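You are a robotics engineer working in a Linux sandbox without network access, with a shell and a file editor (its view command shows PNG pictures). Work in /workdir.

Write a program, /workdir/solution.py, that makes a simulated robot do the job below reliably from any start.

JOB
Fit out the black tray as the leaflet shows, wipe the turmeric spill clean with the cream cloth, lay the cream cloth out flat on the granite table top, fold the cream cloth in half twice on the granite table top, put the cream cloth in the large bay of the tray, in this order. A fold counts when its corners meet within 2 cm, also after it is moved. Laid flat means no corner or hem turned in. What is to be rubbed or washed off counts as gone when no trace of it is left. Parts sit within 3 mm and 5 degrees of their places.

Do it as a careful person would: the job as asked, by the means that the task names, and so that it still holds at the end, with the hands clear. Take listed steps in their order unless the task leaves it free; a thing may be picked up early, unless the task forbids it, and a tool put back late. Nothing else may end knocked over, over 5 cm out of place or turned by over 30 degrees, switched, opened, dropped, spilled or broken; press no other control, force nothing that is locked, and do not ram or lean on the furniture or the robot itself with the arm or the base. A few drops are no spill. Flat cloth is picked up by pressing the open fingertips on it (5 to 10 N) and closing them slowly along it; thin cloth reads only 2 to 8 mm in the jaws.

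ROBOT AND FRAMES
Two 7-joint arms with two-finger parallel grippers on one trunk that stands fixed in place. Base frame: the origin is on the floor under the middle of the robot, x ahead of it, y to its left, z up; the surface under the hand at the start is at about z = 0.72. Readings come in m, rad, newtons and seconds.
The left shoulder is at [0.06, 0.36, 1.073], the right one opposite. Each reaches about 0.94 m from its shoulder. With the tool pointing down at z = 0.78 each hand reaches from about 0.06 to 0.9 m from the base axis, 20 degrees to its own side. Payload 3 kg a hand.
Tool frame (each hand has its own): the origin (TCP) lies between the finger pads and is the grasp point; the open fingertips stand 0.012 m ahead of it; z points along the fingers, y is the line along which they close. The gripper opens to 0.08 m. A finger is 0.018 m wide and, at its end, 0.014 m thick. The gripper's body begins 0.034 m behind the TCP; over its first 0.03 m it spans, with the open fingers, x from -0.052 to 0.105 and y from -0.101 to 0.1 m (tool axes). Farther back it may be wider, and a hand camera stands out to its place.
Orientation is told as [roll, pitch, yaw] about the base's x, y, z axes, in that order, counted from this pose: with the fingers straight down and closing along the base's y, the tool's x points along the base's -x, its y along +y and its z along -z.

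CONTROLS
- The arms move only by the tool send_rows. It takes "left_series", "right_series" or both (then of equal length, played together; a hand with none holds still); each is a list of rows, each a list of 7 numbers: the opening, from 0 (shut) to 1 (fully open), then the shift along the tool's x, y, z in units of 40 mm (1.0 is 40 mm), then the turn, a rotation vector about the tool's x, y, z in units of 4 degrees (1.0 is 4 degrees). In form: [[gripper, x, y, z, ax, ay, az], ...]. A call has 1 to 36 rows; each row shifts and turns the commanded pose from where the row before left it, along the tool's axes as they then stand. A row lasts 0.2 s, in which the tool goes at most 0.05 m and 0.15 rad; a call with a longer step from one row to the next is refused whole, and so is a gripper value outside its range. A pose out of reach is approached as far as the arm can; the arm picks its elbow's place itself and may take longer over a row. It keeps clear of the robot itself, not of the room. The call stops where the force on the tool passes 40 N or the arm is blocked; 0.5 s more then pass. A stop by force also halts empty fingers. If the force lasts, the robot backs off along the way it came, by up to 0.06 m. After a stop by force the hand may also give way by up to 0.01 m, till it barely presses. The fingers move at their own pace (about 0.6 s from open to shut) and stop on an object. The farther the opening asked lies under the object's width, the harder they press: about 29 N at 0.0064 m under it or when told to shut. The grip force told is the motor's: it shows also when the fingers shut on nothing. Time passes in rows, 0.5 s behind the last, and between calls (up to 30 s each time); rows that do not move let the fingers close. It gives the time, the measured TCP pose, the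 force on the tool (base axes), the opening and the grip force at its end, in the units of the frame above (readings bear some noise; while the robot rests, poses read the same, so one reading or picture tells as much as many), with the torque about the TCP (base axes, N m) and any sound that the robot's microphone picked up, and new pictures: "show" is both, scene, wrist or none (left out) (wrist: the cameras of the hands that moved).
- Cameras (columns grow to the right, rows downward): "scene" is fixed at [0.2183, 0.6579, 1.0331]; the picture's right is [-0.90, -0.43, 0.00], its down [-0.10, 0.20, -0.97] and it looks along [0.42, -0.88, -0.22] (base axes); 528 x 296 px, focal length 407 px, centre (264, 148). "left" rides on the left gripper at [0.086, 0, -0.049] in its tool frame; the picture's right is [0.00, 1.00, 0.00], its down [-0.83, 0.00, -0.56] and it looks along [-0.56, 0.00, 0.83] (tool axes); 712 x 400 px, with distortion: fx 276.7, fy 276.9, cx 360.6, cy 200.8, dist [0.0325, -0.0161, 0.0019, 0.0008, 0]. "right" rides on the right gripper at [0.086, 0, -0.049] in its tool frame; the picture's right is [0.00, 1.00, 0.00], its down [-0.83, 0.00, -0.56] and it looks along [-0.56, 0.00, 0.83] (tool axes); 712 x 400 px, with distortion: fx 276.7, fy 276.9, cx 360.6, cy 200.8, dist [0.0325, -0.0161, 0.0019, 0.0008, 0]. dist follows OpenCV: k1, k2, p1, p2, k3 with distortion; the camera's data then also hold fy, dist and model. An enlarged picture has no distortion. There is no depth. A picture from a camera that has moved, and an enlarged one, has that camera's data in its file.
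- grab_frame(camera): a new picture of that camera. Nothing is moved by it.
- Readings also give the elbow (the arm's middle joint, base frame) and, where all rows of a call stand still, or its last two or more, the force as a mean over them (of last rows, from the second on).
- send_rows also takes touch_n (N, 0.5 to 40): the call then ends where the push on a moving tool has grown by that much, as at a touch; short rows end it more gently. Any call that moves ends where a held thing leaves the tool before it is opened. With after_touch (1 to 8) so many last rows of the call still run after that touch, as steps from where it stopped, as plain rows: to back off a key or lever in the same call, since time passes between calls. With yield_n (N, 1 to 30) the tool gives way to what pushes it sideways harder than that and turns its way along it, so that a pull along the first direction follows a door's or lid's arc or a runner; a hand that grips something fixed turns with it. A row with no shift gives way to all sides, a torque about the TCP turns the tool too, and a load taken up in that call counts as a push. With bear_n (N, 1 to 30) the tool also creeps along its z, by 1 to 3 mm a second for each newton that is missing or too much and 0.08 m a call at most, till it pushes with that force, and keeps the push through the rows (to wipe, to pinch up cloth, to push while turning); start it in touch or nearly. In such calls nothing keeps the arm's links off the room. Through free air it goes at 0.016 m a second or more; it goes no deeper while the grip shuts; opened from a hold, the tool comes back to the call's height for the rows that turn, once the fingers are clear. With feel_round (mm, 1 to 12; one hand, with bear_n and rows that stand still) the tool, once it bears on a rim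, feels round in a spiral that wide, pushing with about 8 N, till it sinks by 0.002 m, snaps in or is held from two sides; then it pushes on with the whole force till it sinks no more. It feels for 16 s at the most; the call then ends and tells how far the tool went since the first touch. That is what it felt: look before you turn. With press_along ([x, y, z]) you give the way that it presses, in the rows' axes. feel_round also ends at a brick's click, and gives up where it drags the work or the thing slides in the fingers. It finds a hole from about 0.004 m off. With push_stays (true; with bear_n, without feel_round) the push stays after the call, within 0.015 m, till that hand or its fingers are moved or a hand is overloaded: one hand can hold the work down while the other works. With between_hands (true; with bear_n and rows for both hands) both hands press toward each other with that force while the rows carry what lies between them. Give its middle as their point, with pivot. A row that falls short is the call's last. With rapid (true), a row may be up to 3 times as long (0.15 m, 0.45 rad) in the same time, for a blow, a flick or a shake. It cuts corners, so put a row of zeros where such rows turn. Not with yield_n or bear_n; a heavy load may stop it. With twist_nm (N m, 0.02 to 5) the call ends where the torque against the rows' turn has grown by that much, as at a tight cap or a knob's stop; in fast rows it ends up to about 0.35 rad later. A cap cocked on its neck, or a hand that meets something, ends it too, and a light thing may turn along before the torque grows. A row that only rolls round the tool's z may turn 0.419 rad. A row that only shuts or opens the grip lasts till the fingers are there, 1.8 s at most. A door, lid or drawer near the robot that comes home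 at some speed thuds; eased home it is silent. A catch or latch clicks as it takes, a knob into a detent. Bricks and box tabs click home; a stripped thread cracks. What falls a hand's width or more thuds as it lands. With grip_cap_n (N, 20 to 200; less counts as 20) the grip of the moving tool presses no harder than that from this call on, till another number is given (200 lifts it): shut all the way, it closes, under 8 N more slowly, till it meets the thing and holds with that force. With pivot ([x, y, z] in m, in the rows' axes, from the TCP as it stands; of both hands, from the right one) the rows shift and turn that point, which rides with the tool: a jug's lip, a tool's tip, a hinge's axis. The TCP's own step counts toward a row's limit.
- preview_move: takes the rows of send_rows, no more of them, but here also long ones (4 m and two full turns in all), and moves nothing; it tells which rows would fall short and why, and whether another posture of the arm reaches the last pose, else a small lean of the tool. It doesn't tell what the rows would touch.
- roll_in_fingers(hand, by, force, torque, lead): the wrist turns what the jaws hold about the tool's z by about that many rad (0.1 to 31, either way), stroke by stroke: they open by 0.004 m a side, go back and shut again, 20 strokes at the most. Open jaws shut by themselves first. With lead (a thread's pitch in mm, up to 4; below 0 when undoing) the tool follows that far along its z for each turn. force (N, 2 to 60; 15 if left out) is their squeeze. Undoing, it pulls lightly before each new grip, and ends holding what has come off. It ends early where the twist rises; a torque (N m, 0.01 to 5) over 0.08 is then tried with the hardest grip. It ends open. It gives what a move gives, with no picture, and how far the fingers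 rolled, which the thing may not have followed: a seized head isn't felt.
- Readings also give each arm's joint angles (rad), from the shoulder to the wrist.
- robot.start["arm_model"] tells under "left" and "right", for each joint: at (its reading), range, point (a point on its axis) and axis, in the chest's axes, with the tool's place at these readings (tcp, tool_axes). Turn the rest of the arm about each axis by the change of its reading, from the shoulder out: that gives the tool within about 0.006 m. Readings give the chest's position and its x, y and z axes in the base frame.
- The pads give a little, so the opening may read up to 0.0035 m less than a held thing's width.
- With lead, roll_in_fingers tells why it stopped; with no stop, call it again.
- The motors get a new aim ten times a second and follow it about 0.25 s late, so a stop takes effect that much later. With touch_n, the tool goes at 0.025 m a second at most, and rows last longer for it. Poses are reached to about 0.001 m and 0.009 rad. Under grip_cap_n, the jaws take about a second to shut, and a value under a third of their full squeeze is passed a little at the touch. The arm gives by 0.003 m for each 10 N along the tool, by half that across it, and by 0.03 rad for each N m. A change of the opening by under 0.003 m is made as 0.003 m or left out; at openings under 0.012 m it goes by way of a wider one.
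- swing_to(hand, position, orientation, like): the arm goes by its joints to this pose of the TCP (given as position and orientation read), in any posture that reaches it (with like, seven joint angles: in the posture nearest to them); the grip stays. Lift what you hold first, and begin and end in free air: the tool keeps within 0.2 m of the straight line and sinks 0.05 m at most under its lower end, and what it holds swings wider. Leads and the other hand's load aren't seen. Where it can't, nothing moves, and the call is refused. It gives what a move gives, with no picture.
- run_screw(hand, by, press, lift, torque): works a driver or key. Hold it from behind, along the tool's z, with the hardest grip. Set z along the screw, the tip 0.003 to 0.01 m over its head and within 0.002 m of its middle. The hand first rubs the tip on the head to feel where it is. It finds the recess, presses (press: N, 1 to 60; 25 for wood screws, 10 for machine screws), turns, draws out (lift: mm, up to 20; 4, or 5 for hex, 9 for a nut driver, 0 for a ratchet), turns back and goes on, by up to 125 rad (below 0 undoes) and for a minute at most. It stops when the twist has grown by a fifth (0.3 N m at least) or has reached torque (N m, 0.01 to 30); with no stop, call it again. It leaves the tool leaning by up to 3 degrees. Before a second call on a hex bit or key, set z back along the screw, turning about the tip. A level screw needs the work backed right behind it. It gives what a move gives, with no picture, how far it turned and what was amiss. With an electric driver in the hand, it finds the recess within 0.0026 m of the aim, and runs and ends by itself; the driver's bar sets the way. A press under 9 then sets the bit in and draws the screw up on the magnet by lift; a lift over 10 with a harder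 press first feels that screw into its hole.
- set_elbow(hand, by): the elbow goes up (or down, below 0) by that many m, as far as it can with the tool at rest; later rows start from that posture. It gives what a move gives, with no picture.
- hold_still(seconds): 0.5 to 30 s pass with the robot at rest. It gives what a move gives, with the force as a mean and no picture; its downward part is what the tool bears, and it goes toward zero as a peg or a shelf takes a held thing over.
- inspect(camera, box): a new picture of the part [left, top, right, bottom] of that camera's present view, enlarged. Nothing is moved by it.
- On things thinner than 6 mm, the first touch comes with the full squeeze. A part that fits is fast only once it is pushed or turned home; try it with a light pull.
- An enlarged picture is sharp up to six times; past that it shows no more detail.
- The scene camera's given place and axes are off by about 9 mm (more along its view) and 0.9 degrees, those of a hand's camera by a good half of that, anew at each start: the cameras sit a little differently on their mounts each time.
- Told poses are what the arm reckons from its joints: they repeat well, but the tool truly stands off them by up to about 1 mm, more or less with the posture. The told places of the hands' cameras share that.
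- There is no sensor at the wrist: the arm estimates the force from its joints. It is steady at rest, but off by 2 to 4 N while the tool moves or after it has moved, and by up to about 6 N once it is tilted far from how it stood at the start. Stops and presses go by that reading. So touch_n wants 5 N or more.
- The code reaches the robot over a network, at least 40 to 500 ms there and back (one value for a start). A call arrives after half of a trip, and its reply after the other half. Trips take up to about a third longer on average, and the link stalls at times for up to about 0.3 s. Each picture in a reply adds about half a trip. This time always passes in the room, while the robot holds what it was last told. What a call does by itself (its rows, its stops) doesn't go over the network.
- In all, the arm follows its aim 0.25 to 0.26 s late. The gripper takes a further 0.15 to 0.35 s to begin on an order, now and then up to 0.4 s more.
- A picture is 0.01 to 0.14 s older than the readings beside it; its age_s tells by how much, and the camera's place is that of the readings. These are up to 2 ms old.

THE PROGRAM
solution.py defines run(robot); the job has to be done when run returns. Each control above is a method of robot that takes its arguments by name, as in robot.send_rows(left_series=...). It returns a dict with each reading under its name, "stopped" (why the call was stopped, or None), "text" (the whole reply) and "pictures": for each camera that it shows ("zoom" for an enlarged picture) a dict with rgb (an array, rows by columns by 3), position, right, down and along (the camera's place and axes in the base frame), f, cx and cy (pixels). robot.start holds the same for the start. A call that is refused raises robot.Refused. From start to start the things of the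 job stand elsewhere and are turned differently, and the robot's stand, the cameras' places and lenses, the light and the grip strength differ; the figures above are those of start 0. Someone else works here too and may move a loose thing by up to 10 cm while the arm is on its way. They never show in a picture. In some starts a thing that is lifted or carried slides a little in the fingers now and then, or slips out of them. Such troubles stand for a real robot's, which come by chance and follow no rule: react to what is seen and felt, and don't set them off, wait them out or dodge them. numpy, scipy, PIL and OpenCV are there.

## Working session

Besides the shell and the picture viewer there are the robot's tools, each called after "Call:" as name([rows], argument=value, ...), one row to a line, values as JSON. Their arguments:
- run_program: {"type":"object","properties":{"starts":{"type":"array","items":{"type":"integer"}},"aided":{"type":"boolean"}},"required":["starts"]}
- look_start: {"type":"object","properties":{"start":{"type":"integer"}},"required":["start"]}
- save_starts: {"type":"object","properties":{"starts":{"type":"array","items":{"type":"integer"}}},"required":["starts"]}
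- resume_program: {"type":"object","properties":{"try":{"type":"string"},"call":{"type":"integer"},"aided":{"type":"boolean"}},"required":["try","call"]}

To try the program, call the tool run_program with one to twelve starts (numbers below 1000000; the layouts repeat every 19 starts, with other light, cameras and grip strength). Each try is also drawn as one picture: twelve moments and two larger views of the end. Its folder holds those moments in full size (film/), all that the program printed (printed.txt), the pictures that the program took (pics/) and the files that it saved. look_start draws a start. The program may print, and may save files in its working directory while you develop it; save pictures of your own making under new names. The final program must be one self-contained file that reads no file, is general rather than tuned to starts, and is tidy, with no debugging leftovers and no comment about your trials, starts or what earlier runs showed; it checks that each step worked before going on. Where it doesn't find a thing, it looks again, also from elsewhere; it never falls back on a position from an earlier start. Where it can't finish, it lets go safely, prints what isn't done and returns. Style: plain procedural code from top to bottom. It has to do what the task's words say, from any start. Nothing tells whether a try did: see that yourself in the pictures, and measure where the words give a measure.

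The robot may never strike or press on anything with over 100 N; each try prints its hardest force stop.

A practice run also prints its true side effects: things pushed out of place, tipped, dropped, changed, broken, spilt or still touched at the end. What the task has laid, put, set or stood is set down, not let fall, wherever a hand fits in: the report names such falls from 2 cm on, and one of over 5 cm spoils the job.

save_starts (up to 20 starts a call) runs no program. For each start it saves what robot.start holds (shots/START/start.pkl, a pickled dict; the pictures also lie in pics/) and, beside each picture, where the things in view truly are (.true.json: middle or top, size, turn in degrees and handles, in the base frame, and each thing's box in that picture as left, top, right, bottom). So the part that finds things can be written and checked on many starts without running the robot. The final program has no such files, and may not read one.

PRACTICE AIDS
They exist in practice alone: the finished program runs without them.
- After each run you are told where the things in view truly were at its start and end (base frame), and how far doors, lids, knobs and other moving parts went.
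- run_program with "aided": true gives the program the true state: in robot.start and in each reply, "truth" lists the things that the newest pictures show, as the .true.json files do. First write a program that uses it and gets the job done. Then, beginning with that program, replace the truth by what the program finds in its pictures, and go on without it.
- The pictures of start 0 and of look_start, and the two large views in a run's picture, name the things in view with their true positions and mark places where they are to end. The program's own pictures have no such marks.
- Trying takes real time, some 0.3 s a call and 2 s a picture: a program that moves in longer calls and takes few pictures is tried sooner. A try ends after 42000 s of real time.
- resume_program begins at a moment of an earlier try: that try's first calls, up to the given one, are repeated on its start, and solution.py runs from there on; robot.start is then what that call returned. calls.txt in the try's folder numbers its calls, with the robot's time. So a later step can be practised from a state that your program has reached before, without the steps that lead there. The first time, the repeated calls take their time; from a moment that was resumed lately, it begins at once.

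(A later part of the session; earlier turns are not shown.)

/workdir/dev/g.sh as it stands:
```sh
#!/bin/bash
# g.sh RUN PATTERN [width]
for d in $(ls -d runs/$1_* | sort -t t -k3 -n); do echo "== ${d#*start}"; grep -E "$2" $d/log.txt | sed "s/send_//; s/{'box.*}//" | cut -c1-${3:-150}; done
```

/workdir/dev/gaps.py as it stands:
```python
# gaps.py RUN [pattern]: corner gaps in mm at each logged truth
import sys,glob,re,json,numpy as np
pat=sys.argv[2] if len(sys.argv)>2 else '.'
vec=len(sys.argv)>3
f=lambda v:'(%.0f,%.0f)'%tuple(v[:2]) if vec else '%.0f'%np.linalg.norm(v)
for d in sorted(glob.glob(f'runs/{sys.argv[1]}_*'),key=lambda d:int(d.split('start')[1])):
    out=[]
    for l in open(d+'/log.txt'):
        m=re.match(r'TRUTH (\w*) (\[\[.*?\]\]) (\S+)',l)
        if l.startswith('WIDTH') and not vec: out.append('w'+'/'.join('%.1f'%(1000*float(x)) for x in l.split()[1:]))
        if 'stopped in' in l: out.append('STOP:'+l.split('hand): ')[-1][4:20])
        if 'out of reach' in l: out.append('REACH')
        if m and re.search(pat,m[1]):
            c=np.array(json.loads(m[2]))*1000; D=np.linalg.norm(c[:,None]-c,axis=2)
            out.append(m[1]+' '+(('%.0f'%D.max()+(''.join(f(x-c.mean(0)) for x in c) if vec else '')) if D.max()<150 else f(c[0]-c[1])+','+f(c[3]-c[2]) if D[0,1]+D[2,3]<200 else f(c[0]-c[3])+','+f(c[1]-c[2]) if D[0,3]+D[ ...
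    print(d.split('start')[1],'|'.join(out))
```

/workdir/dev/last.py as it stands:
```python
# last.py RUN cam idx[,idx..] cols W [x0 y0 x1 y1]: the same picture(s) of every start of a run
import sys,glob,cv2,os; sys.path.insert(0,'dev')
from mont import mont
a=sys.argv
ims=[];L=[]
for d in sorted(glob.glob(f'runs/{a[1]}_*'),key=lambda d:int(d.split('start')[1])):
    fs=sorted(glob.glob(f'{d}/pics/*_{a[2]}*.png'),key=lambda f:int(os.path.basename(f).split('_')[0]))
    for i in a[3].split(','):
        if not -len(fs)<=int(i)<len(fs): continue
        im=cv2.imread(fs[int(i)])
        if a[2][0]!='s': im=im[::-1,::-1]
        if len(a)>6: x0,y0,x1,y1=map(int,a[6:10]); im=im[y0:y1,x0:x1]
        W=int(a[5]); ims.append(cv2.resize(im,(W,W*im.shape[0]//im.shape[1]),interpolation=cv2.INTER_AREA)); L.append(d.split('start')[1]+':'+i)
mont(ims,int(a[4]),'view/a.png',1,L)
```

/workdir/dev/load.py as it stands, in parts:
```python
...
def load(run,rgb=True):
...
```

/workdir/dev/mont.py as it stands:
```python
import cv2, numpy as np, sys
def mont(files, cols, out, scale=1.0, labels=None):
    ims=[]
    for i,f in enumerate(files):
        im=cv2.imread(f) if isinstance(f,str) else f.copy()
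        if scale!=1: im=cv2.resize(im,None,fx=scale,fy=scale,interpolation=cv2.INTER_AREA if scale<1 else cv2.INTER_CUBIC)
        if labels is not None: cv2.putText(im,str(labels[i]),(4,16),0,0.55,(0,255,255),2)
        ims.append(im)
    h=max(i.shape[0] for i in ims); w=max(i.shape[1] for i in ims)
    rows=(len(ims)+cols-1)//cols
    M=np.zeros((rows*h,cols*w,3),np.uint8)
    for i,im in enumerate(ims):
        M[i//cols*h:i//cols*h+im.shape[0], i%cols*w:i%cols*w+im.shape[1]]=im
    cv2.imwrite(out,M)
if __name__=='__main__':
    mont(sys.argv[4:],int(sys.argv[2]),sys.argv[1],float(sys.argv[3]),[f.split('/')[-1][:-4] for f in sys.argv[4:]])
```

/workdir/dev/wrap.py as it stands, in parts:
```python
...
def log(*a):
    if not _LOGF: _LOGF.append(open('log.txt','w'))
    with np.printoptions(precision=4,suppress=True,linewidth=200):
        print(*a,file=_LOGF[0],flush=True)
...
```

Call:
run_program(starts=[38,57,76,95,114,133,152,171,190,209,228,247], aided=true)

```text
start 38: the program ran to its end; ended at 132 s after 50 calls; force stops 0; side effects: wd cloth is still touched; picture: runs/019_start38/film.png
truly, at the start (base frame, m): yellow rack middle [0.742, -0.272, 0.734], turned -100.0 degrees; white soap tub middle [0.706, -0.069, 0.742], turned -57.0 degrees; green scourer middle [0.601, -0.287, 0.73], turned 88.0 degrees; cream cloth middle [0.582, 0.195, 0.725], its own corners [[0.594, 0.227, 0.725], [0.382, 0.143, 0.724], [0.515, 0.233, 0.722], [0.785, 0.244, 0.721]], 57% lying open; turmeric spill middle [0.59, -0.15, 0.72], turned -90.0 degrees; granite table top top [0.65, -0.15, 0.72], turned -90.0 degrees; large bay of the tray top [0.603, -0.485, 0.724], turned -90.0 degrees; black tray middle [0.645, -0.485, 0.733],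 turned -90.0 degrees
truly, at the end (base frame, m): yellow rack middle [0.742, -0.272, 0.734], turned -100.0 degrees; white soap tub middle [0.706, -0.069, 0.742], turned -57.0 degrees; green scourer middle [0.601, -0.287, 0.73], turned 88.0 degrees; cream cloth middle [0.554, 0.196, 0.724], its own corners [[0.431, 0.291, 0.721], [0.695, 0.213, 0.723], [0.667, 0.172, 0.724], [0.432, 0.213, 0.723]], 48% lying open; turmeric spill middle [0.59, -0.15, 0.72], turned -90.0 degrees; granite table top top [0.65, -0.15, 0.72], turned -90.0 degrees; large bay of the tray top [0.603, -0.485, 0.724], turned -90.0 degrees

start 57: the program ran to its end; ended at 165 s after 78 calls; force stops 0; side effects: none; picture: runs/019_start57/film.png
truly, at the start (base frame, m): yellow rack middle [0.742, -0.272, 0.734], turned -100.0 degrees; white soap tub middle [0.706, -0.069, 0.742], turned -57.0 degrees; green scourer middle [0.601, -0.287, 0.73], turned 88.0 degrees; cream cloth middle [0.582, 0.195, 0.725], its own corners [[0.594, 0.227, 0.725], [0.382, 0.143, 0.724], [0.515, 0.233, 0.722], [0.785, 0.244, 0.721]], 57% lying open; turmeric spill middle [0.59, -0.15, 0.72], turned -90.0 degrees; granite table top top [0.65, -0.15, 0.72], turned -90.0 degrees; large bay of the tray top [0.602, -0.485, 0.724], turned -90.0 degrees; black tray middle [0.645, -0.485, 0.733], turned -90.0 degrees
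truly, at the end (base frame, m): yellow rack middle [0.742, -0.272, 0.734], turned -100.0 degrees; white soap tub middle [0.706, -0.069, 0.742], turned -57.0 degrees; green scourer middle [0.601, -0.287, 0.73], turned 88.0 degrees; cream cloth middle [0.49, 0.094, 0.736], its own corners [[0.516, 0.172, 0.724], [0.527, 0.17, 0.721], [0.501, 0.188, 0.721], [0.519, 0.171, 0.722]], 17% lying open; turmeric spill middle [0.59, -0.15, 0.72], turned -90.0 degrees; granite table top top [0.65, -0.15, 0.72], turned -90.0 degrees

start 76: the program ran to its end; ended at 170 s after 79 calls; force stops 0; side effects: none; picture: runs/019_start76/film.png
truly, at the start (base frame, m): yellow rack middle [0.742, -0.272, 0.734], turned -100.0 degrees; white soap tub middle [0.706, -0.069, 0.742], turned -57.0 degrees; green scourer middle [0.601, -0.287, 0.73], turned 88.0 degrees; cream cloth middle [0.582, 0.195, 0.725], its own corners [[0.594, 0.227, 0.725], [0.382, 0.143, 0.724], [0.515, 0.233, 0.722], [0.785, 0.244, 0.721]], 57% lying open; turmeric spill middle [0.59, -0.15, 0.72], turned -90.0 degrees; granite table top top [0.65, -0.15, 0.72], turned -90.0 degrees; large bay of the tray top [0.603, -0.485, 0.724], turned -90.0 degrees; black tray middle [0.645, -0.485, 0.733], turned -90.0 degrees
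truly, at the end (base frame, m): yellow rack middle [0.742, -0.272, 0.734], turned -100.0 degrees; white soap tub middle [0.706, -0.069, 0.742], turned -57.0 degrees; green scourer middle [0.601, -0.287, 0.73], turned 88.0 degrees; cream cloth middle [0.556, 0.063, 0.738], its own corners [[0.588, 0.152, 0.721], [0.489, 0.041, 0.721], [0.518, 0.061, 0.722], [0.576, 0.094, 0.727]], 19% lying open; turmeric spill middle [0.59, -0.15, 0.72], turned -90.0 degrees; granite table top top [0.65, -0.15, 0.72], turned -90.0 degrees; large bay of the tray top [0.603, -0.485, 0.724], turned -90.0 degrees

start 95: the program ran to its end; ended at 115 s after 52 calls; force stops 0; side effects: wd cloth is still touched; picture: runs/019_start95/film.png
truly, at the start (base frame, m): yellow rack middle [0.742, -0.272, 0.734], turned -100.0 degrees; white soap tub middle [0.706, -0.069, 0.742], turned -57.0 degrees; green scourer middle [0.601, -0.287, 0.73], turned 88.0 degrees; cream cloth middle [0.582, 0.195, 0.725], its own corners [[0.594, 0.227, 0.725], [0.382, 0.143, 0.724], [0.515, 0.233, 0.722], [0.785, 0.244, 0.721]], 57% lying open; turmeric spill middle [0.59, -0.15, 0.72], turned -90.0 degrees; granite table top top [0.65, -0.15, 0.72], turned -90.0 degrees; large bay of the tray top [0.602, -0.485, 0.724], turned -90.0 degrees; black tray middle [0.645, -0.485, 0.733], turned -90.0 degrees
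truly, at the end (base frame, m): yellow rack middle [0.742, -0.272, 0.734], turned -100.0 degrees; white soap tub middle [0.706, -0.069, 0.742], turned -57.0 degrees; green scourer middle [0.601, -0.287, 0.73], turned 88.0 degrees; cream cloth middle [0.555, 0.193, 0.724], its own corners [[0.447, 0.332, 0.726], [0.619, 0.198, 0.722], [0.68, 0.219, 0.75], [0.407, 0.208, 0.733]], 51% lying open; turmeric spill middle [0.59, -0.15, 0.72], turned -90.0 degrees; granite table top top [0.65, -0.15, 0.72], turned -90.0 degrees

start 114: the program ran to its end; ended at 190 s after 81 calls; force stops 0; side effects: none; picture: runs/019_start114/film.png
truly, at the start (base frame, m): yellow rack middle [0.742, -0.272, 0.734], turned -100.0 degrees; white soap tub middle [0.706, -0.069, 0.742], turned -57.0 degrees; green scourer middle [0.601, -0.287, 0.73], turned 88.0 degrees; cream cloth middle [0.582, 0.195, 0.725], its own corners [[0.594, 0.227, 0.725], [0.382, 0.143, 0.724], [0.515, 0.233, 0.722], [0.785, 0.244, 0.721]], 57% lying open; turmeric spill middle [0.59, -0.15, 0.72], turned -90.0 degrees; granite table top top [0.65, -0.15, 0.72], turned -90.0 degrees; large bay of the tray top [0.603, -0.485, 0.724], turned -90.0 degrees; black tray middle [0.645, -0.485, 0.733], turned -90.0 degrees; leaflet middle [0.934, -0.135, 0.853], turned -96.0 degrees
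truly, at the end (base frame, m): yellow rack middle [0.742, -0.272, 0.734], turned -100.0 degrees; white soap tub middle [0.706, -0.069, 0.742], turned -57.0 degrees; green scourer middle [0.601, -0.287, 0.73], turned 88.0 degrees; cream cloth middle [0.501, 0.066, 0.734], its own corners [[0.641, 0.128, 0.721], [0.467, 0.164, 0.721], [0.468, 0.171, 0.723], [0.475, 0.161, 0.727]], 26% lying open; turmeric spill middle [0.59, -0.15, 0.72], turned -90.0 degrees; granite table top top [0.65, -0.15, 0.72], turned -90.0 degrees; large bay of the tray top [0.603, -0.485, 0.724], turned -90.0 degrees

start 133: the program ran to its end; ended at 175 s after 81 calls; force stops 0; side effects: none; picture: runs/019_start133/film.png
truly, at the start (base frame, m): yellow rack middle [0.742, -0.272, 0.734], turned -100.0 degrees; white soap tub middle [0.706, -0.069, 0.742], turned -57.0 degrees; green scourer middle [0.601, -0.287, 0.73], turned 88.0 degrees; cream cloth middle [0.582, 0.195, 0.725], its own corners [[0.594, 0.227, 0.725], [0.382, 0.143, 0.724], [0.515, 0.233, 0.722], [0.785, 0.244, 0.721]], 57% lying open; turmeric spill middle [0.59, -0.15, 0.72], turned -90.0 degrees; granite table top top [0.65, -0.15, 0.72], turned -90.0 degrees; large bay of the tray top [0.602, -0.485, 0.724], turned -90.0 degrees; black tray middle [0.645, -0.485, 0.733], turned -90.0 degrees; leaflet middle [0.934, -0.135, 0.853], turned -96.0 degrees
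truly, at the end (base frame, m): yellow rack middle [0.742, -0.272, 0.734], turned -100.0 degrees; white soap tub middle [0.706, -0.069, 0.742], turned -57.0 degrees; green scourer middle [0.601, -0.287, 0.73], turned 88.0 degrees; cream cloth middle [0.531, 0.093, 0.73], its own corners [[0.639, 0.17, 0.721], [0.501, 0.197, 0.721], [0.482, 0.192, 0.725], [0.619, 0.158, 0.724]], 28% lying open; turmeric spill middle [0.59, -0.15, 0.72], turned -90.0 degrees; granite table top top [0.65, -0.15, 0.72], turned -90.0 degrees; large bay of the tray top [0.602, -0.485, 0.724], turned -90.0 degrees

start 152: the program ran to its end; ended at 182 s after 77 calls; force stops 0; side effects: none; picture: runs/019_start152/film.png
truly, at the start (base frame, m): yellow rack middle [0.742, -0.272, 0.734], turned -100.0 degrees; white soap tub middle [0.706, -0.069, 0.742], turned -57.0 degrees; green scourer middle [0.601, -0.287, 0.73], turned 88.0 degrees; cream cloth middle [0.582, 0.195, 0.725], its own corners [[0.594, 0.227, 0.725], [0.382, 0.143, 0.724], [0.515, 0.233, 0.722], [0.785, 0.244, 0.721]], 57% lying open; turmeric spill middle [0.59, -0.15, 0.72], turned -90.0 degrees; granite table top top [0.65, -0.15, 0.72], turned -90.0 degrees; large bay of the tray top [0.603, -0.485, 0.724], turned -90.0 degrees; black tray middle [0.645, -0.485, 0.733], turned -90.0 degrees
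truly, at the end (base frame, m): yellow rack middle [0.742, -0.272, 0.734], turned -100.0 degrees; white soap tub middle [0.706, -0.069, 0.742], turned -57.0 degrees; green scourer middle [0.601, -0.287, 0.73], turned 88.0 degrees; cream cloth middle [0.537, 0.082, 0.736], its own corners [[0.475, 0.09, 0.735], [0.579, 0.115, 0.721], [0.59, 0.076, 0.721], [0.606, 0.055, 0.721]], 18% lying open; turmeric spill middle [0.59, -0.15, 0.72], turned -90.0 degrees; granite table top top [0.65, -0.15, 0.72], turned -90.0 degrees; large bay of the tray top [0.603, -0.485, 0.724], turned -90.0 degrees

start 171: the program ran to its end; ended at 117 s after 52 calls; force stops 0; side effects: wd cloth is still touched; picture: runs/019_start171/film.png
truly, at the start (base frame, m): yellow rack middle [0.742, -0.272, 0.734], turned -100.0 degrees; white soap tub middle [0.706, -0.069, 0.742], turned -57.0 degrees; green scourer middle [0.601, -0.287, 0.73], turned 88.0 degrees; cream cloth middle [0.582, 0.195, 0.725], its own corners [[0.594, 0.227, 0.725], [0.382, 0.143, 0.724], [0.515, 0.233, 0.722], [0.785, 0.244, 0.721]], 57% lying open; turmeric spill middle [0.59, -0.15, 0.72], turned -90.0 degrees; granite table top top [0.65, -0.15, 0.72], turned -90.0 degrees; large bay of the tray top [0.602, -0.485, 0.724], turned -90.0 degrees; black tray middle [0.645, -0.485, 0.733], turned -90.0 degrees
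truly, at the end (base frame, m): yellow rack middle [0.742, -0.272, 0.734], turned -100.0 degrees; white soap tub middle [0.706, -0.069, 0.742], turned -57.0 degrees; green scourer middle [0.601, -0.287, 0.73], turned 88.0 degrees; cream cloth middle [0.55, 0.191, 0.725], its own corners [[0.45, 0.31, 0.721], [0.613, 0.186, 0.722], [0.676, 0.206, 0.748], [0.432, 0.212, 0.749]], 46% lying open; turmeric spill middle [0.59, -0.15, 0.72], turned -90.0 degrees; granite table top top [0.65, -0.15, 0.72], turned -90.0 degrees

start 190: the program ran to its end; ended at 110 s after 51 calls; force stops 2, the hardest at 43 N; side effects: wd cloth is still touched; picture: runs/019_start190/film.png
truly, at the start (base frame, m): yellow rack middle [0.742, -0.272, 0.734], turned -100.0 degrees; white soap tub middle [0.706, -0.069, 0.742], turned -57.0 degrees; green scourer middle [0.601, -0.287, 0.73], turned 88.0 degrees; cream cloth middle [0.582, 0.195, 0.725], its own corners [[0.594, 0.227, 0.725], [0.382, 0.143, 0.724], [0.515, 0.233, 0.722], [0.785, 0.244, 0.721]], 57% lying open; turmeric spill middle [0.59, -0.15, 0.72], turned -90.0 degrees; granite table top top [0.65, -0.15, 0.72], turned -90.0 degrees; large bay of the tray top [0.603, -0.485, 0.724], turned -90.0 degrees; black tray middle [0.645, -0.485, 0.733], turned -90.0 degrees
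truly, at the end (base frame, m): yellow rack middle [0.742, -0.272, 0.734], turned -100.0 degrees; white soap tub middle [0.706, -0.069, 0.742], turned -57.0 degrees; green scourer middle [0.601, -0.287, 0.73], turned 88.0 degrees; cream cloth middle [0.555, 0.198, 0.724], its own corners [[0.423, 0.256, 0.721], [0.694, 0.218, 0.722], [0.691, 0.184, 0.725], [0.467, 0.206, 0.721]], 42% lying open; turmeric spill middle [0.59, -0.15, 0.72], turned -90.0 degrees; granite table top top [0.65, -0.15, 0.72], turned -90.0 degrees; large bay of the tray top [0.603, -0.485, 0.724], turned -90.0 degrees

start 209: the program ran to its end; ended at 164 s after 79 calls; force stops 0; side effects: none; picture: runs/019_start209/film.png
truly, at the start (base frame, m): yellow rack middle [0.742, -0.272, 0.734], turned -100.0 degrees; white soap tub middle [0.706, -0.069, 0.742], turned -57.0 degrees; green scourer middle [0.601, -0.287, 0.73], turned 88.0 degrees; cream cloth middle [0.582, 0.195, 0.725], its own corners [[0.594, 0.227, 0.725], [0.382, 0.143, 0.724], [0.515, 0.233, 0.722], [0.785, 0.244, 0.721]], 57% lying open; turmeric spill middle [0.59, -0.15, 0.72], turned -90.0 degrees; granite table top top [0.65, -0.15, 0.72], turned -90.0 degrees; large bay of the tray top [0.603, -0.485, 0.724], turned -90.0 degrees; black tray middle [0.645, -0.485, 0.733], turned -90.0 degrees
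truly, at the end (base frame, m): yellow rack middle [0.742, -0.272, 0.734], turned -100.0 degrees; white soap tub middle [0.706, -0.069, 0.742], turned -57.0 degrees; green scourer middle [0.601, -0.287, 0.73], turned 88.0 degrees; cream cloth middle [0.537, 0.078, 0.735], its own corners [[0.599, 0.151, 0.731], [0.449, 0.081, 0.722], [0.46, 0.092, 0.721], [0.558, 0.111, 0.721]], 20% lying open; turmeric spill middle [0.59, -0.15, 0.72], turned -90.0 degrees; granite table top top [0.65, -0.15, 0.72], turned -90.0 degrees

start 228: the program ran to its end; ended at 98 s after 51 calls; force stops 0; side effects: wd cloth is still touched; picture: runs/019_start228/film.png
truly, at the start (base frame, m): yellow rack middle [0.742, -0.272, 0.734], turned -100.0 degrees; white soap tub middle [0.706, -0.069, 0.742], turned -57.0 degrees; green scourer middle [0.601, -0.287, 0.73], turned 88.0 degrees; cream cloth middle [0.582, 0.195, 0.725], its own corners [[0.594, 0.227, 0.725], [0.382, 0.143, 0.724], [0.515, 0.233, 0.722], [0.785, 0.244, 0.721]], 57% lying open; turmeric spill middle [0.59, -0.15, 0.72], turned -90.0 degrees; granite table top top [0.65, -0.15, 0.72], turned -90.0 degrees; large bay of the tray top [0.603, -0.485, 0.724], turned -90.0 degrees; black tray middle [0.645, -0.485, 0.733], turned -90.0 degrees
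truly, at the end (base frame, m): yellow rack middle [0.742, -0.272, 0.734], turned -100.0 degrees; white soap tub middle [0.706, -0.069, 0.742], turned -57.0 degrees; green scourer middle [0.601, -0.287, 0.73], turned 88.0 degrees; cream cloth middle [0.56, 0.201, 0.725], its own corners [[0.418, 0.216, 0.727], [0.677, 0.267, 0.723], [0.683, 0.232, 0.743], [0.467, 0.193, 0.74]], 42% lying open; turmeric spill middle [0.59, -0.15, 0.72], turned -90.0 degrees; granite table top top [0.65, -0.15, 0.72], turned -90.0 degrees

start 247: the program ran to its end; ended at 180 s after 82 calls; force stops 0; side effects: none; picture: runs/019_start247/film.png
truly, at the start (base frame, m): yellow rack middle [0.742, -0.272, 0.734], turned -100.0 degrees; white soap tub middle [0.706, -0.069, 0.742], turned -57.0 degrees; green scourer middle [0.601, -0.287, 0.73], turned 88.0 degrees; cream cloth middle [0.582, 0.195, 0.725], its own corners [[0.594, 0.227, 0.725], [0.382, 0.143, 0.724], [0.515, 0.233, 0.722], [0.785, 0.244, 0.721]], 57% lying open; turmeric spill middle [0.59, -0.15, 0.72], turned -90.0 degrees; granite table top top [0.65, -0.15, 0.72], turned -90.0 degrees; large bay of the tray top [0.603, -0.485, 0.724], turned -90.0 degrees; black tray middle [0.645, -0.485, 0.733], turned -90.0 degrees
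truly, at the end (base frame, m): yellow rack middle [0.742, -0.272, 0.734], turned -100.0 degrees; white soap tub middle [0.706, -0.069, 0.742], turned -57.0 degrees; green scourer middle [0.601, -0.287, 0.73], turned 88.0 degrees; cream cloth middle [0.538, 0.108, 0.726], its own corners [[0.655, 0.162, 0.73], [0.542, 0.214, 0.721], [0.537, 0.216, 0.723], [0.669, 0.138, 0.721]], 35% lying open; turmeric spill middle [0.59, -0.15, 0.72], turned -90.0 degrees; granite table top top [0.65, -0.15, 0.72], turned -90.0 degrees
```

```bash
cd /workdir; python dev/gaps.py 019 'free|smooth|fold|turned'; python dev/gaps.py 019 'rel1|fold|turned' v; dev/g.sh 019 'TRUTH (smooth|pinched |laid1|rel1|fold1)' 135 | head -18; python dev/last.py 019 left 2,3,4 6 330 60 0 660 400
```

```text
38 w2.2/2.2|free 0.88|smooth 0.91|w2.2/2.2|fold1 78,26|turned 81,41|w2.9/0.0
57 w3.6/3.6|free 1.0|smooth 1.0|w2.4/2.4|fold1 9,5|turned 9,5|STOP:held thing left |w3.2/12.6|fold2 37|w6.2
76 w1.8/2.5|free 0.99|smooth 1.0|w8.5/1.8|fold1 23,14|turned 24,14|w1.8/4.1|fold2 85|w1.6
95 w3.7/2.2|free 0.97|REACH|REACH|smooth 0.97|w3.7/4.4|fold1 0.53|turned 0.52|w0.0/1.9
114 w2.5/2.7|free 0.98|smooth 1.0|w7.7/2.0|fold1 11,9|turned 10,9|STOP:held thing left |w3.2/4.0|fold2 73|REACH|REACH|w4.7
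133 w3.3/2.4|free 0.98|REACH|REACH|smooth 0.99|w2.7/2.4|fold1 52,33|turned 51,33|STOP:held thing left |w2.4/8.1|fold2 70|w4.5
152 w2.2/2.5|free 1.0|smooth 1.0|w10.6/2.5|fold1 78,39|turned 79,39|w4.6/10.9|fold2 0.26|w14.1
171 w3.7/2.4|free 0.96|REACH|REACH|smooth 0.97|w2.6/3.2|fold1 0.51|turned 0.51|w5.3/0.0
190 w2.4/2.6|free 0.88|smooth 0.89|STOP:force on the too|w1.9/2.2|fold1 59,22|turned 61,22|STOP:force on the too|w5.8/0.0
209 w2.0/2.2|free 0.92|REACH|smooth 0.99|w2.5/3.1|fold1 8,7|turned 6,6|w6.2/5.0|fold2 81|w7.8
228 STOP:held thing left |w3.9/3.9|free 0.9|smooth 0.91|w1.8/2.3|fold1 46,48|turned 47,48|w6.5/0.0
247 w1.7/2.3|free 0.97|REACH|REACH|smooth 1.0|w2.9/3.4|fold1 12,6|turned 12,5|STOP:held thing left |w2.5/3.4|fold2 33|w4.6
38 rel1 (82,3),(54,-10)|fold1 (77,-13),(16,-8)|turned (11,80),(15,38)
57 rel1 (56,3),(36,7)|fold1 (1,0),(-1,1)|turned (1,1),(-1,-1)|STOP:held thing left |fold2 37(-16,0)(4,-4)(-6,14)(18,-10)
76 rel1 (24,0),(19,-2)|fold1 (22,-5),(8,-5)|turned (5,23),(6,8)|fold2 85(-48,17)(33,0)(28,-8)(-13,-9)
95 REACH|REACH|rel1 (108,-58),(52,38)|fold1 0.53|turned 0.52
114 rel1 (46,12),(66,-1)|fold1 (-6,9),(-5,-3)|turned (-8,-6),(2,-5)|STOP:held thing left |fold2 73(-38,-37)(14,13)(10,17)(15,8)|REACH|REACH
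133 REACH|REACH|rel1 (62,-31),(85,-37)|fold1 (44,-27),(-4,-32)|turned (26,44),(32,-4)|STOP:held thing left |fold2 70(-34,14)(18,4)(-13,-0)(28,-18)
152 rel1 (84,1),(58,-5)|fold1 (77,-15),(37,-9)|turned (10,78),(9,37)|fold2 0.26
171 REACH|REACH|rel1 (110,-49),(51,44)|fold1 0.51|turned 0.51
190 STOP:force on the too|rel1 (75,28),(38,11)|fold1 (53,25),(-12,-2)|turned (-24,56),(2,-9)|STOP:force on the too
209 REACH|rel1 (56,2),(38,8)|fold1 (2,-3),(-6,1)|turned (4,1),(-1,-5)|fold2 81(-43,8)(35,-11)(31,4)(-24,-2)
228 STOP:held thing left |rel1 (88,37),(56,1)|fold1 (38,26),(39,5)|turned (-27,38),(-5,39)
247 REACH|REACH|rel1 (62,5),(32,6)|fold1 (8,-3),(1,0)|turned (3,8),(0,0)|STOP:held thing left |fold2 33(-17,15)(9,-5)(3,-1)(6,-9)
== 38
TRUTH smooth [[0.772, 0.265, 0.727], [0.743, -0.007, 0.723], [0.457, 0.013, 0.721], [0.488, 0.292, 0.721]] 0.91 0.739  
TRUTH pinched [[0.756, 0.268, 0.724], [0.727, -0.007, 0.723], [0.479, 0.014, 0.721], [0.501, 0.286, 0.721]] 0.83 0.74  
TRUTH laid1 [[0.758, 0.268, 0.724], [0.726, -0.006, 0.723], [0.686, -0.003, 0.74], [0.689, 0.245, 0.729]] 0.49 0.758  
TRUTH rel1 [[0.766, 0.268, 0.723], [0.725, -0.006, 0.723], [0.671, 0.004, 0.725], [0.684, 0.265, 0.727]] 0.49 0.741  
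TRUTH fold1 [[0.822, 0.25, 0.721], [0.739, -0.012, 0.723], [0.723, -0.004, 0.742], [0.745, 0.263, 0.724]] 0.49 0.752  
== 57
TRUTH smooth [[0.721, 0.268, 0.728], [0.739, -0.003, 0.721], [0.384, -0.028, 0.721], [0.366, 0.25, 0.721]] 1.0 0.728  
TRUTH pinched [[0.704, 0.27, 0.728], [0.723, -0.004, 0.721], [0.402, -0.026, 0.721], [0.383, 0.247, 0.721]] 0.95 0.738  
TRUTH laid1 [[0.704, 0.27, 0.728], [0.723, -0.004, 0.721], [0.685, -0.01, 0.739], [0.667, 0.267, 0.74]] 0.49 0.757  
TRUTH rel1 [[0.704, 0.269, 0.728], [0.723, -0.004, 0.721], [0.687, -0.011, 0.742], [0.648, 0.266, 0.725]] 0.49 0.742  
TRUTH fold1 [[0.767, 0.266, 0.725], [0.719, -0.006, 0.721], [0.72, -0.007, 0.726], [0.766, 0.266, 0.734]] 0.52 0.739  
TRUTH pinched [[0.433, 0.241, 0.721], [0.683, 0.212, 0.721], [0.673, 0.229, 0.723], [0.437, 0.243, 0.722]] 0.47 0.743  
== 76
TRUTH smooth [[0.726, 0.265, 0.728], [0.739, -0.001, 0.721], [0.385, -0.031, 0.721], [0.368, 0.249, 0.721]] 1.0 0.728  
TRUTH pinched [[0.714, 0.264, 0.727], [0.723, -0.011, 0.721], [0.411, -0.024, 0.721], [0.373, 0.24, 0.721]] 0.94 0.734  
TRUTH laid1 [[0.717, 0.263, 0.727], [0.723, -0.011, 0.721], [0.675, -0.011, 0.74], [0.654, 0.254, 0.725]] 0.52 0.753  
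TRUTH rel1 [[0.718, 0.262, 0.726], [0.724, -0.011, 0.721], [0.705, -0.009, 0.738], [0.694, 0.262, 0.726]] 0.52 0.738  
```

View /workdir/view/a.png

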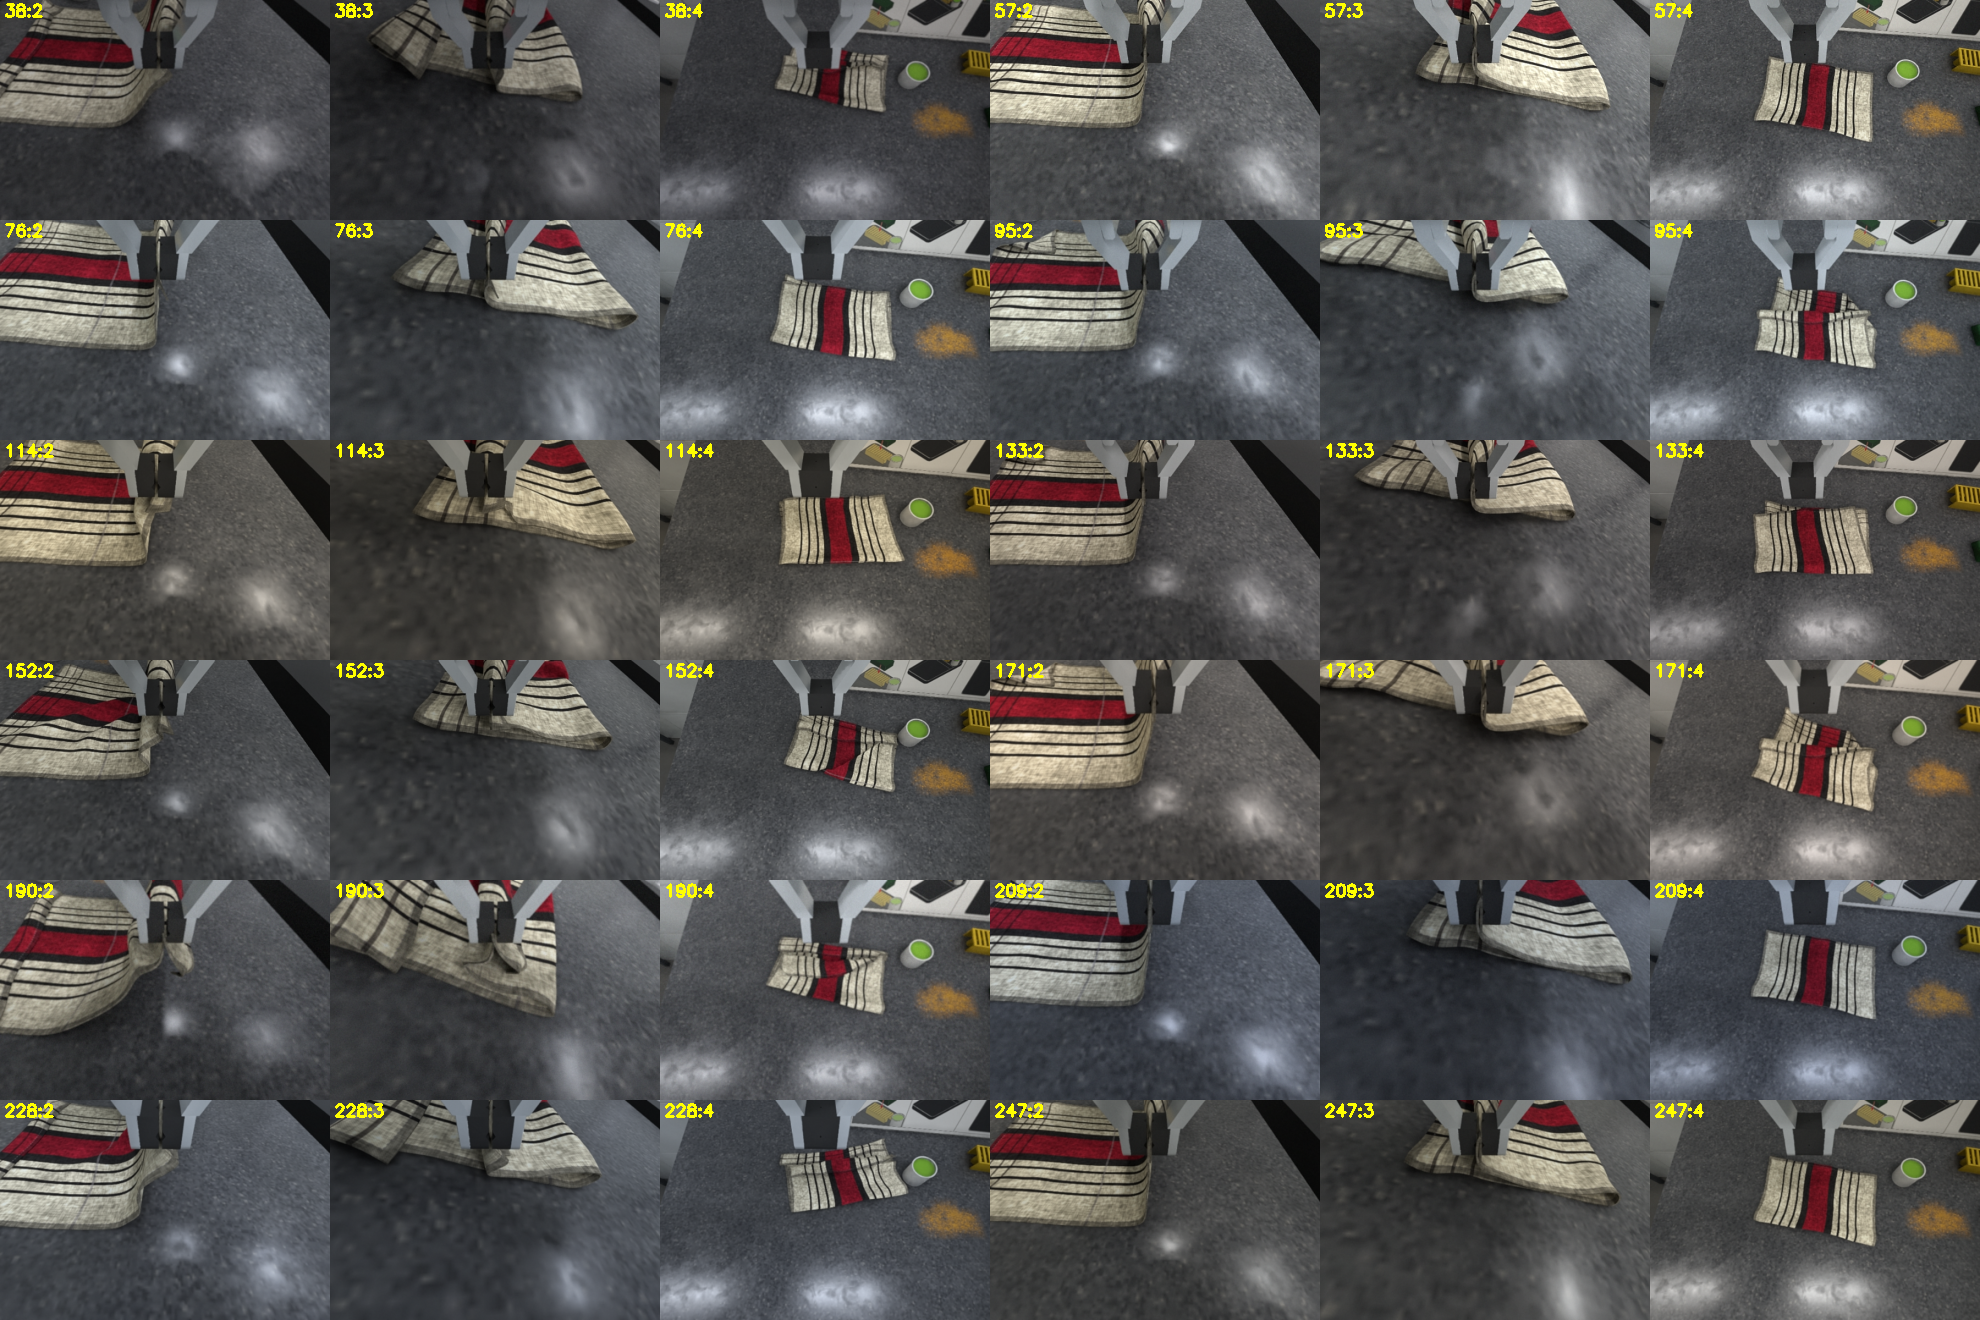

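```bash
cd /workdir; cat > dev/some.py <<'EOF'
# some.py RUN starts cam idx cols W [crop]
import sys,glob,cv2,os; sys.path.insert(0,'dev')
from mont import mont
a=sys.argv; ims=[];L=[]
for s in a[2].split(','):
    d=f'runs/{a[1]}_start{s}'
    fs=sorted(glob.glob(f'{d}/pics/*_{a[3]}*.png'),key=lambda f:int(os.path.basename(f).split('_')[0]))
    for i in a[4].split(','):
        if not -len(fs)<=int(i)<len(fs): continue
        im=cv2.imread(fs[int(i)])
        if a[3][0]!='s': im=im[::-1,::-1]
        if len(a)>7: x0,y0,x1,y1=map(int,a[7:11]); im=im[y0:y1,x0:x1]
        W=int(a[6]); ims.append(cv2.resize(im,(W,W*im.shape[0]//im.shape[1]),interpolation=cv2.INTER_AREA)); L.append(s+':'+i)
mont(ims,int(a[5]),'view/a.png',1,L)
EOF
cat > dev/tr.py <<'EOF'
# tr.py RUN starts pattern: compact truths in mm (z above table)
import sys,re,json,numpy as np
for s in sys.argv[2].split(','):
    print('==',s)
    for l in open(f'runs/{sys.argv[1]}_start{s}/log.txt'):
        m=re.match(r'TRUTH (\w*) (\[\[.*?\]\]) (\S+) (\S+)',l)
        if m and re.search(sys.argv[3],m[1]): print(m[1],' '.join('%d,%d,%d'%tuple(np.round(np.array(c)*1000-[0,0,720])) for c in json.loads(m[2])),m[3],round(float(m[4])*1000-720))
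EOF
python dev/tr.py 019 57,114,209,247 'turned|up2|laid2|rel2|fold2'; python dev/some.py 019 57,114,209,247 left 5,6,7 3 520 110 0 610 300
```

```text
== 57
turned 424,250,4 695,208,1 696,209,6 423,249,13 0.52 19
up2 424,191,1 684,212,1 674,229,3 486,235,65 0.41 89
laid2 517,191,14 685,213,1 676,231,4 611,223,24 0.28 43
rel2 520,193,17 685,213,1 676,231,3 601,218,11 0.28 39
fold2 713,209,5 734,204,1 724,222,1 747,199,15 0.27 30
== 114
turned 419,216,4 695,238,1 693,243,8 427,222,3 0.52 18
up2 462,146,2 689,232,1 688,237,7 506,225,71 0.4 89
laid2 579,193,16 688,234,1 687,240,7 640,232,31 0.27 46
rel2 609,215,18 688,234,1 687,240,2 680,229,20 0.28 37
fold2 639,197,15 691,247,1 687,251,2 692,242,16 0.28 34
== 209
turned 428,252,5 697,208,1 698,213,5 424,251,10 0.52 19
up2 495,244,54 674,210,1 670,224,4 488,240,61 0.36 104
laid2 598,225,12 673,211,1 669,225,4 595,220,17 0.26 58
rel2 595,230,9 673,212,1 669,225,5 612,220,19 0.27 30
fold2 684,215,9 762,196,1 758,211,3 703,205,17 0.27 30
== 247
turned 426,255,7 695,209,1 695,209,6 423,247,16 0.52 17
up2 444,197,1 689,202,1 684,207,7 495,233,56 0.39 93
laid2 538,200,16 688,203,1 683,207,7 605,210,15 0.28 52
rel2 547,204,20 689,203,1 683,207,2 686,199,3 0.28 36
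fold2 660,226,6 686,206,1 680,210,2 683,202,3 0.28 20
```

View /workdir/view/a.png

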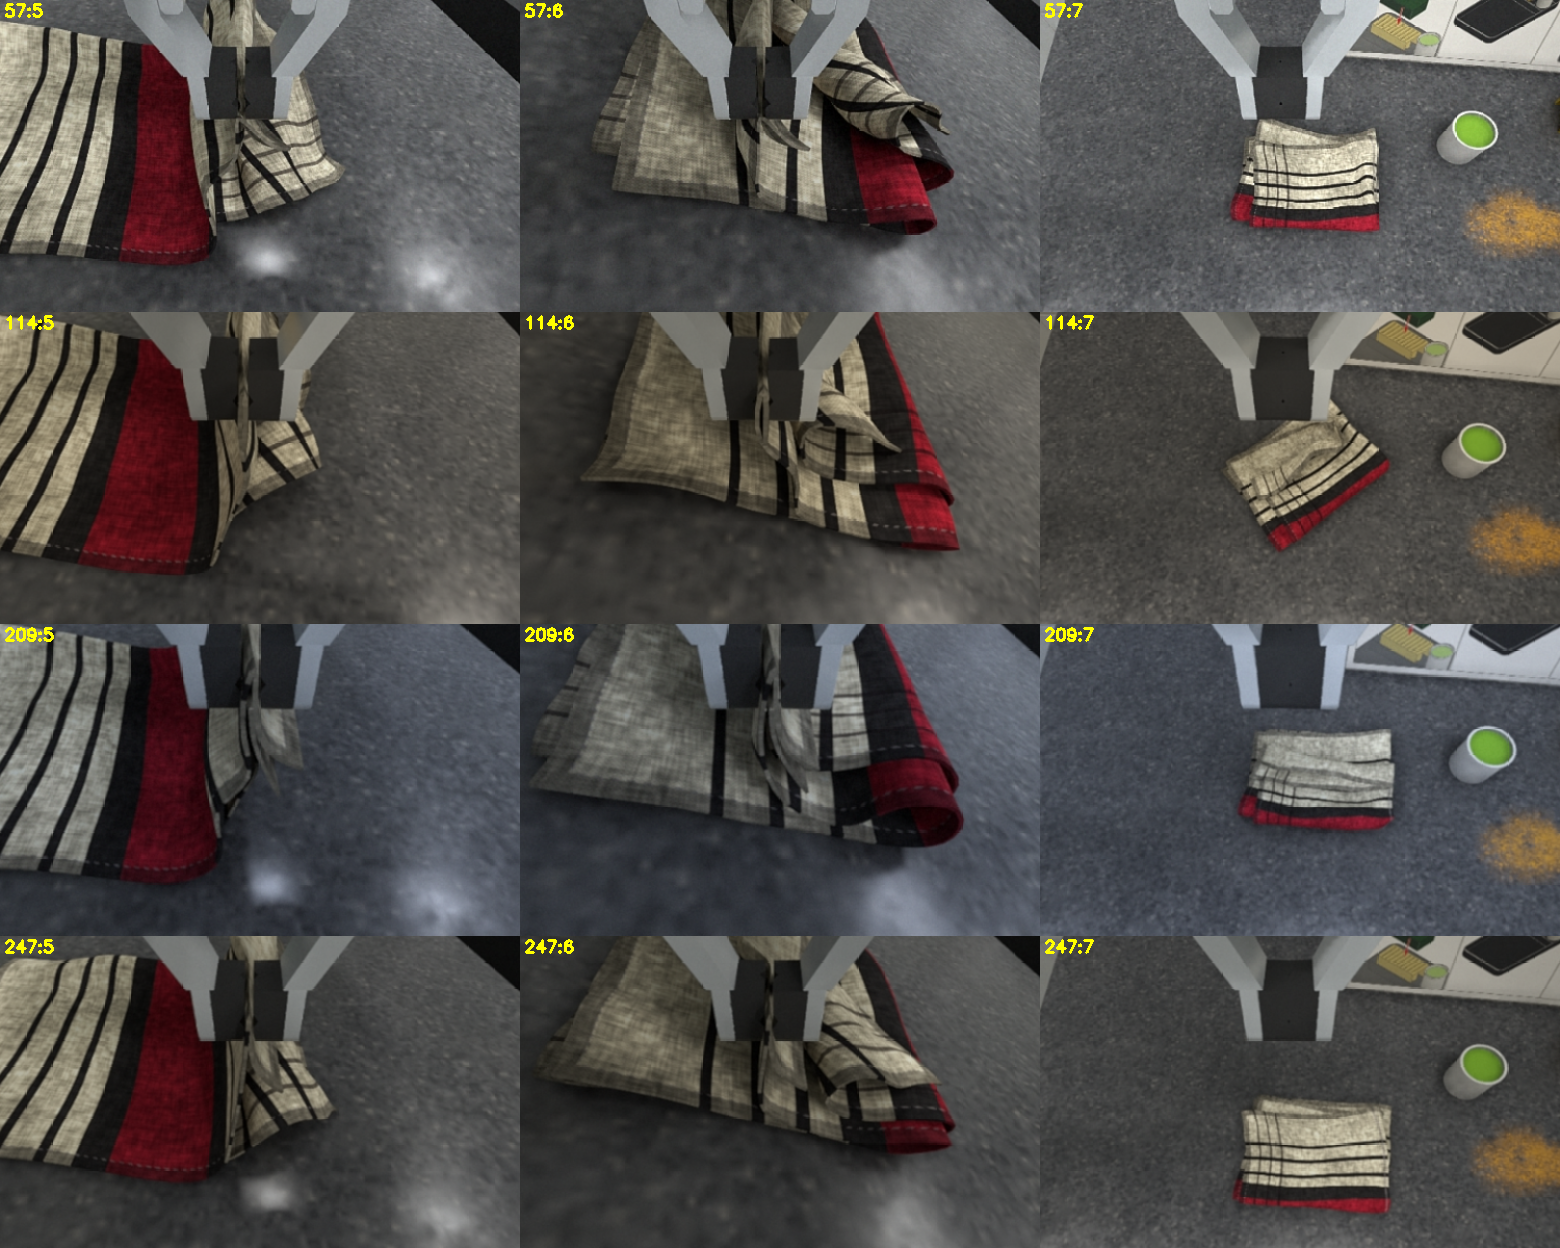

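```bash
cd /workdir; python - <<'EOF'
import pickle,numpy as np,cv2,glob
s=pickle.load(open('shots/0/start.pkl','rb'))
for h in ('left','right'):
    m=s['arm_model'][h]; print(h,{k:v for k,v in m.items() if k!='joints'})
    for j in m['joints']: print(j)
print(sorted(glob.glob('runs/019_start57/film/*')))
EOF
python - <<'EOF'
import cv2,glob,numpy as np
im=cv2.imread('/workdir/runs/019_start57/film.png'); print(im.shape)
h=im.shape[0]; cv2.imwrite('/workdir/view/a.png',im[h//2:])
EOF
```

```text
left {'at': [0.27279, 0.25482, 0.09006, 1.81444, -0.02583, 1.07285, 0.37263], 'range': [[-2.86234, 2.86234], [-1.72788, 1.72788], [-2.86234, 2.86234], [0.10472, 3.03687], [-2.86234, 2.86234], [-0.57596, 3.12414], [-3.64774, 2.07694]], 'point': [[0.06, 0.36, 0.0], [0.06, 0.36, 0.0], [0.1367, 0.3385, 0.3058], [0.2113, 0.31, 0.2851], [0.5631, 0.1748, 0.1743], [0.5631, 0.1748, 0.1743], [0.6451, 0.1428, 0.0674]], 'axis': [[0.0, 0.0, -1.0], [0.2695, 0.963, 0.0], [-0.2428, 0.0679, -0.9677], [0.3522, 0.9356, -0.0227], [-0.8186, 0.3197, 0.4772], [0.3638, 0.9315, 0.0], [-0.0004, 0.0001, 1.0]], 'slides': [False, False, False, False, False, False, False], 'tcp': [0.6451, 0.1428, -0.0326], 'tool_axes': [[-1.0, -0.0002, -0.0004], [-0.0002, 1.0, -0.0001], [0.0004, -0.0001, -1.0]]}
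(1000, 1280, 3)Traceback (most recent call last):
  File "<stdin>", line 5, in <module>
KeyError: 'joints'
```

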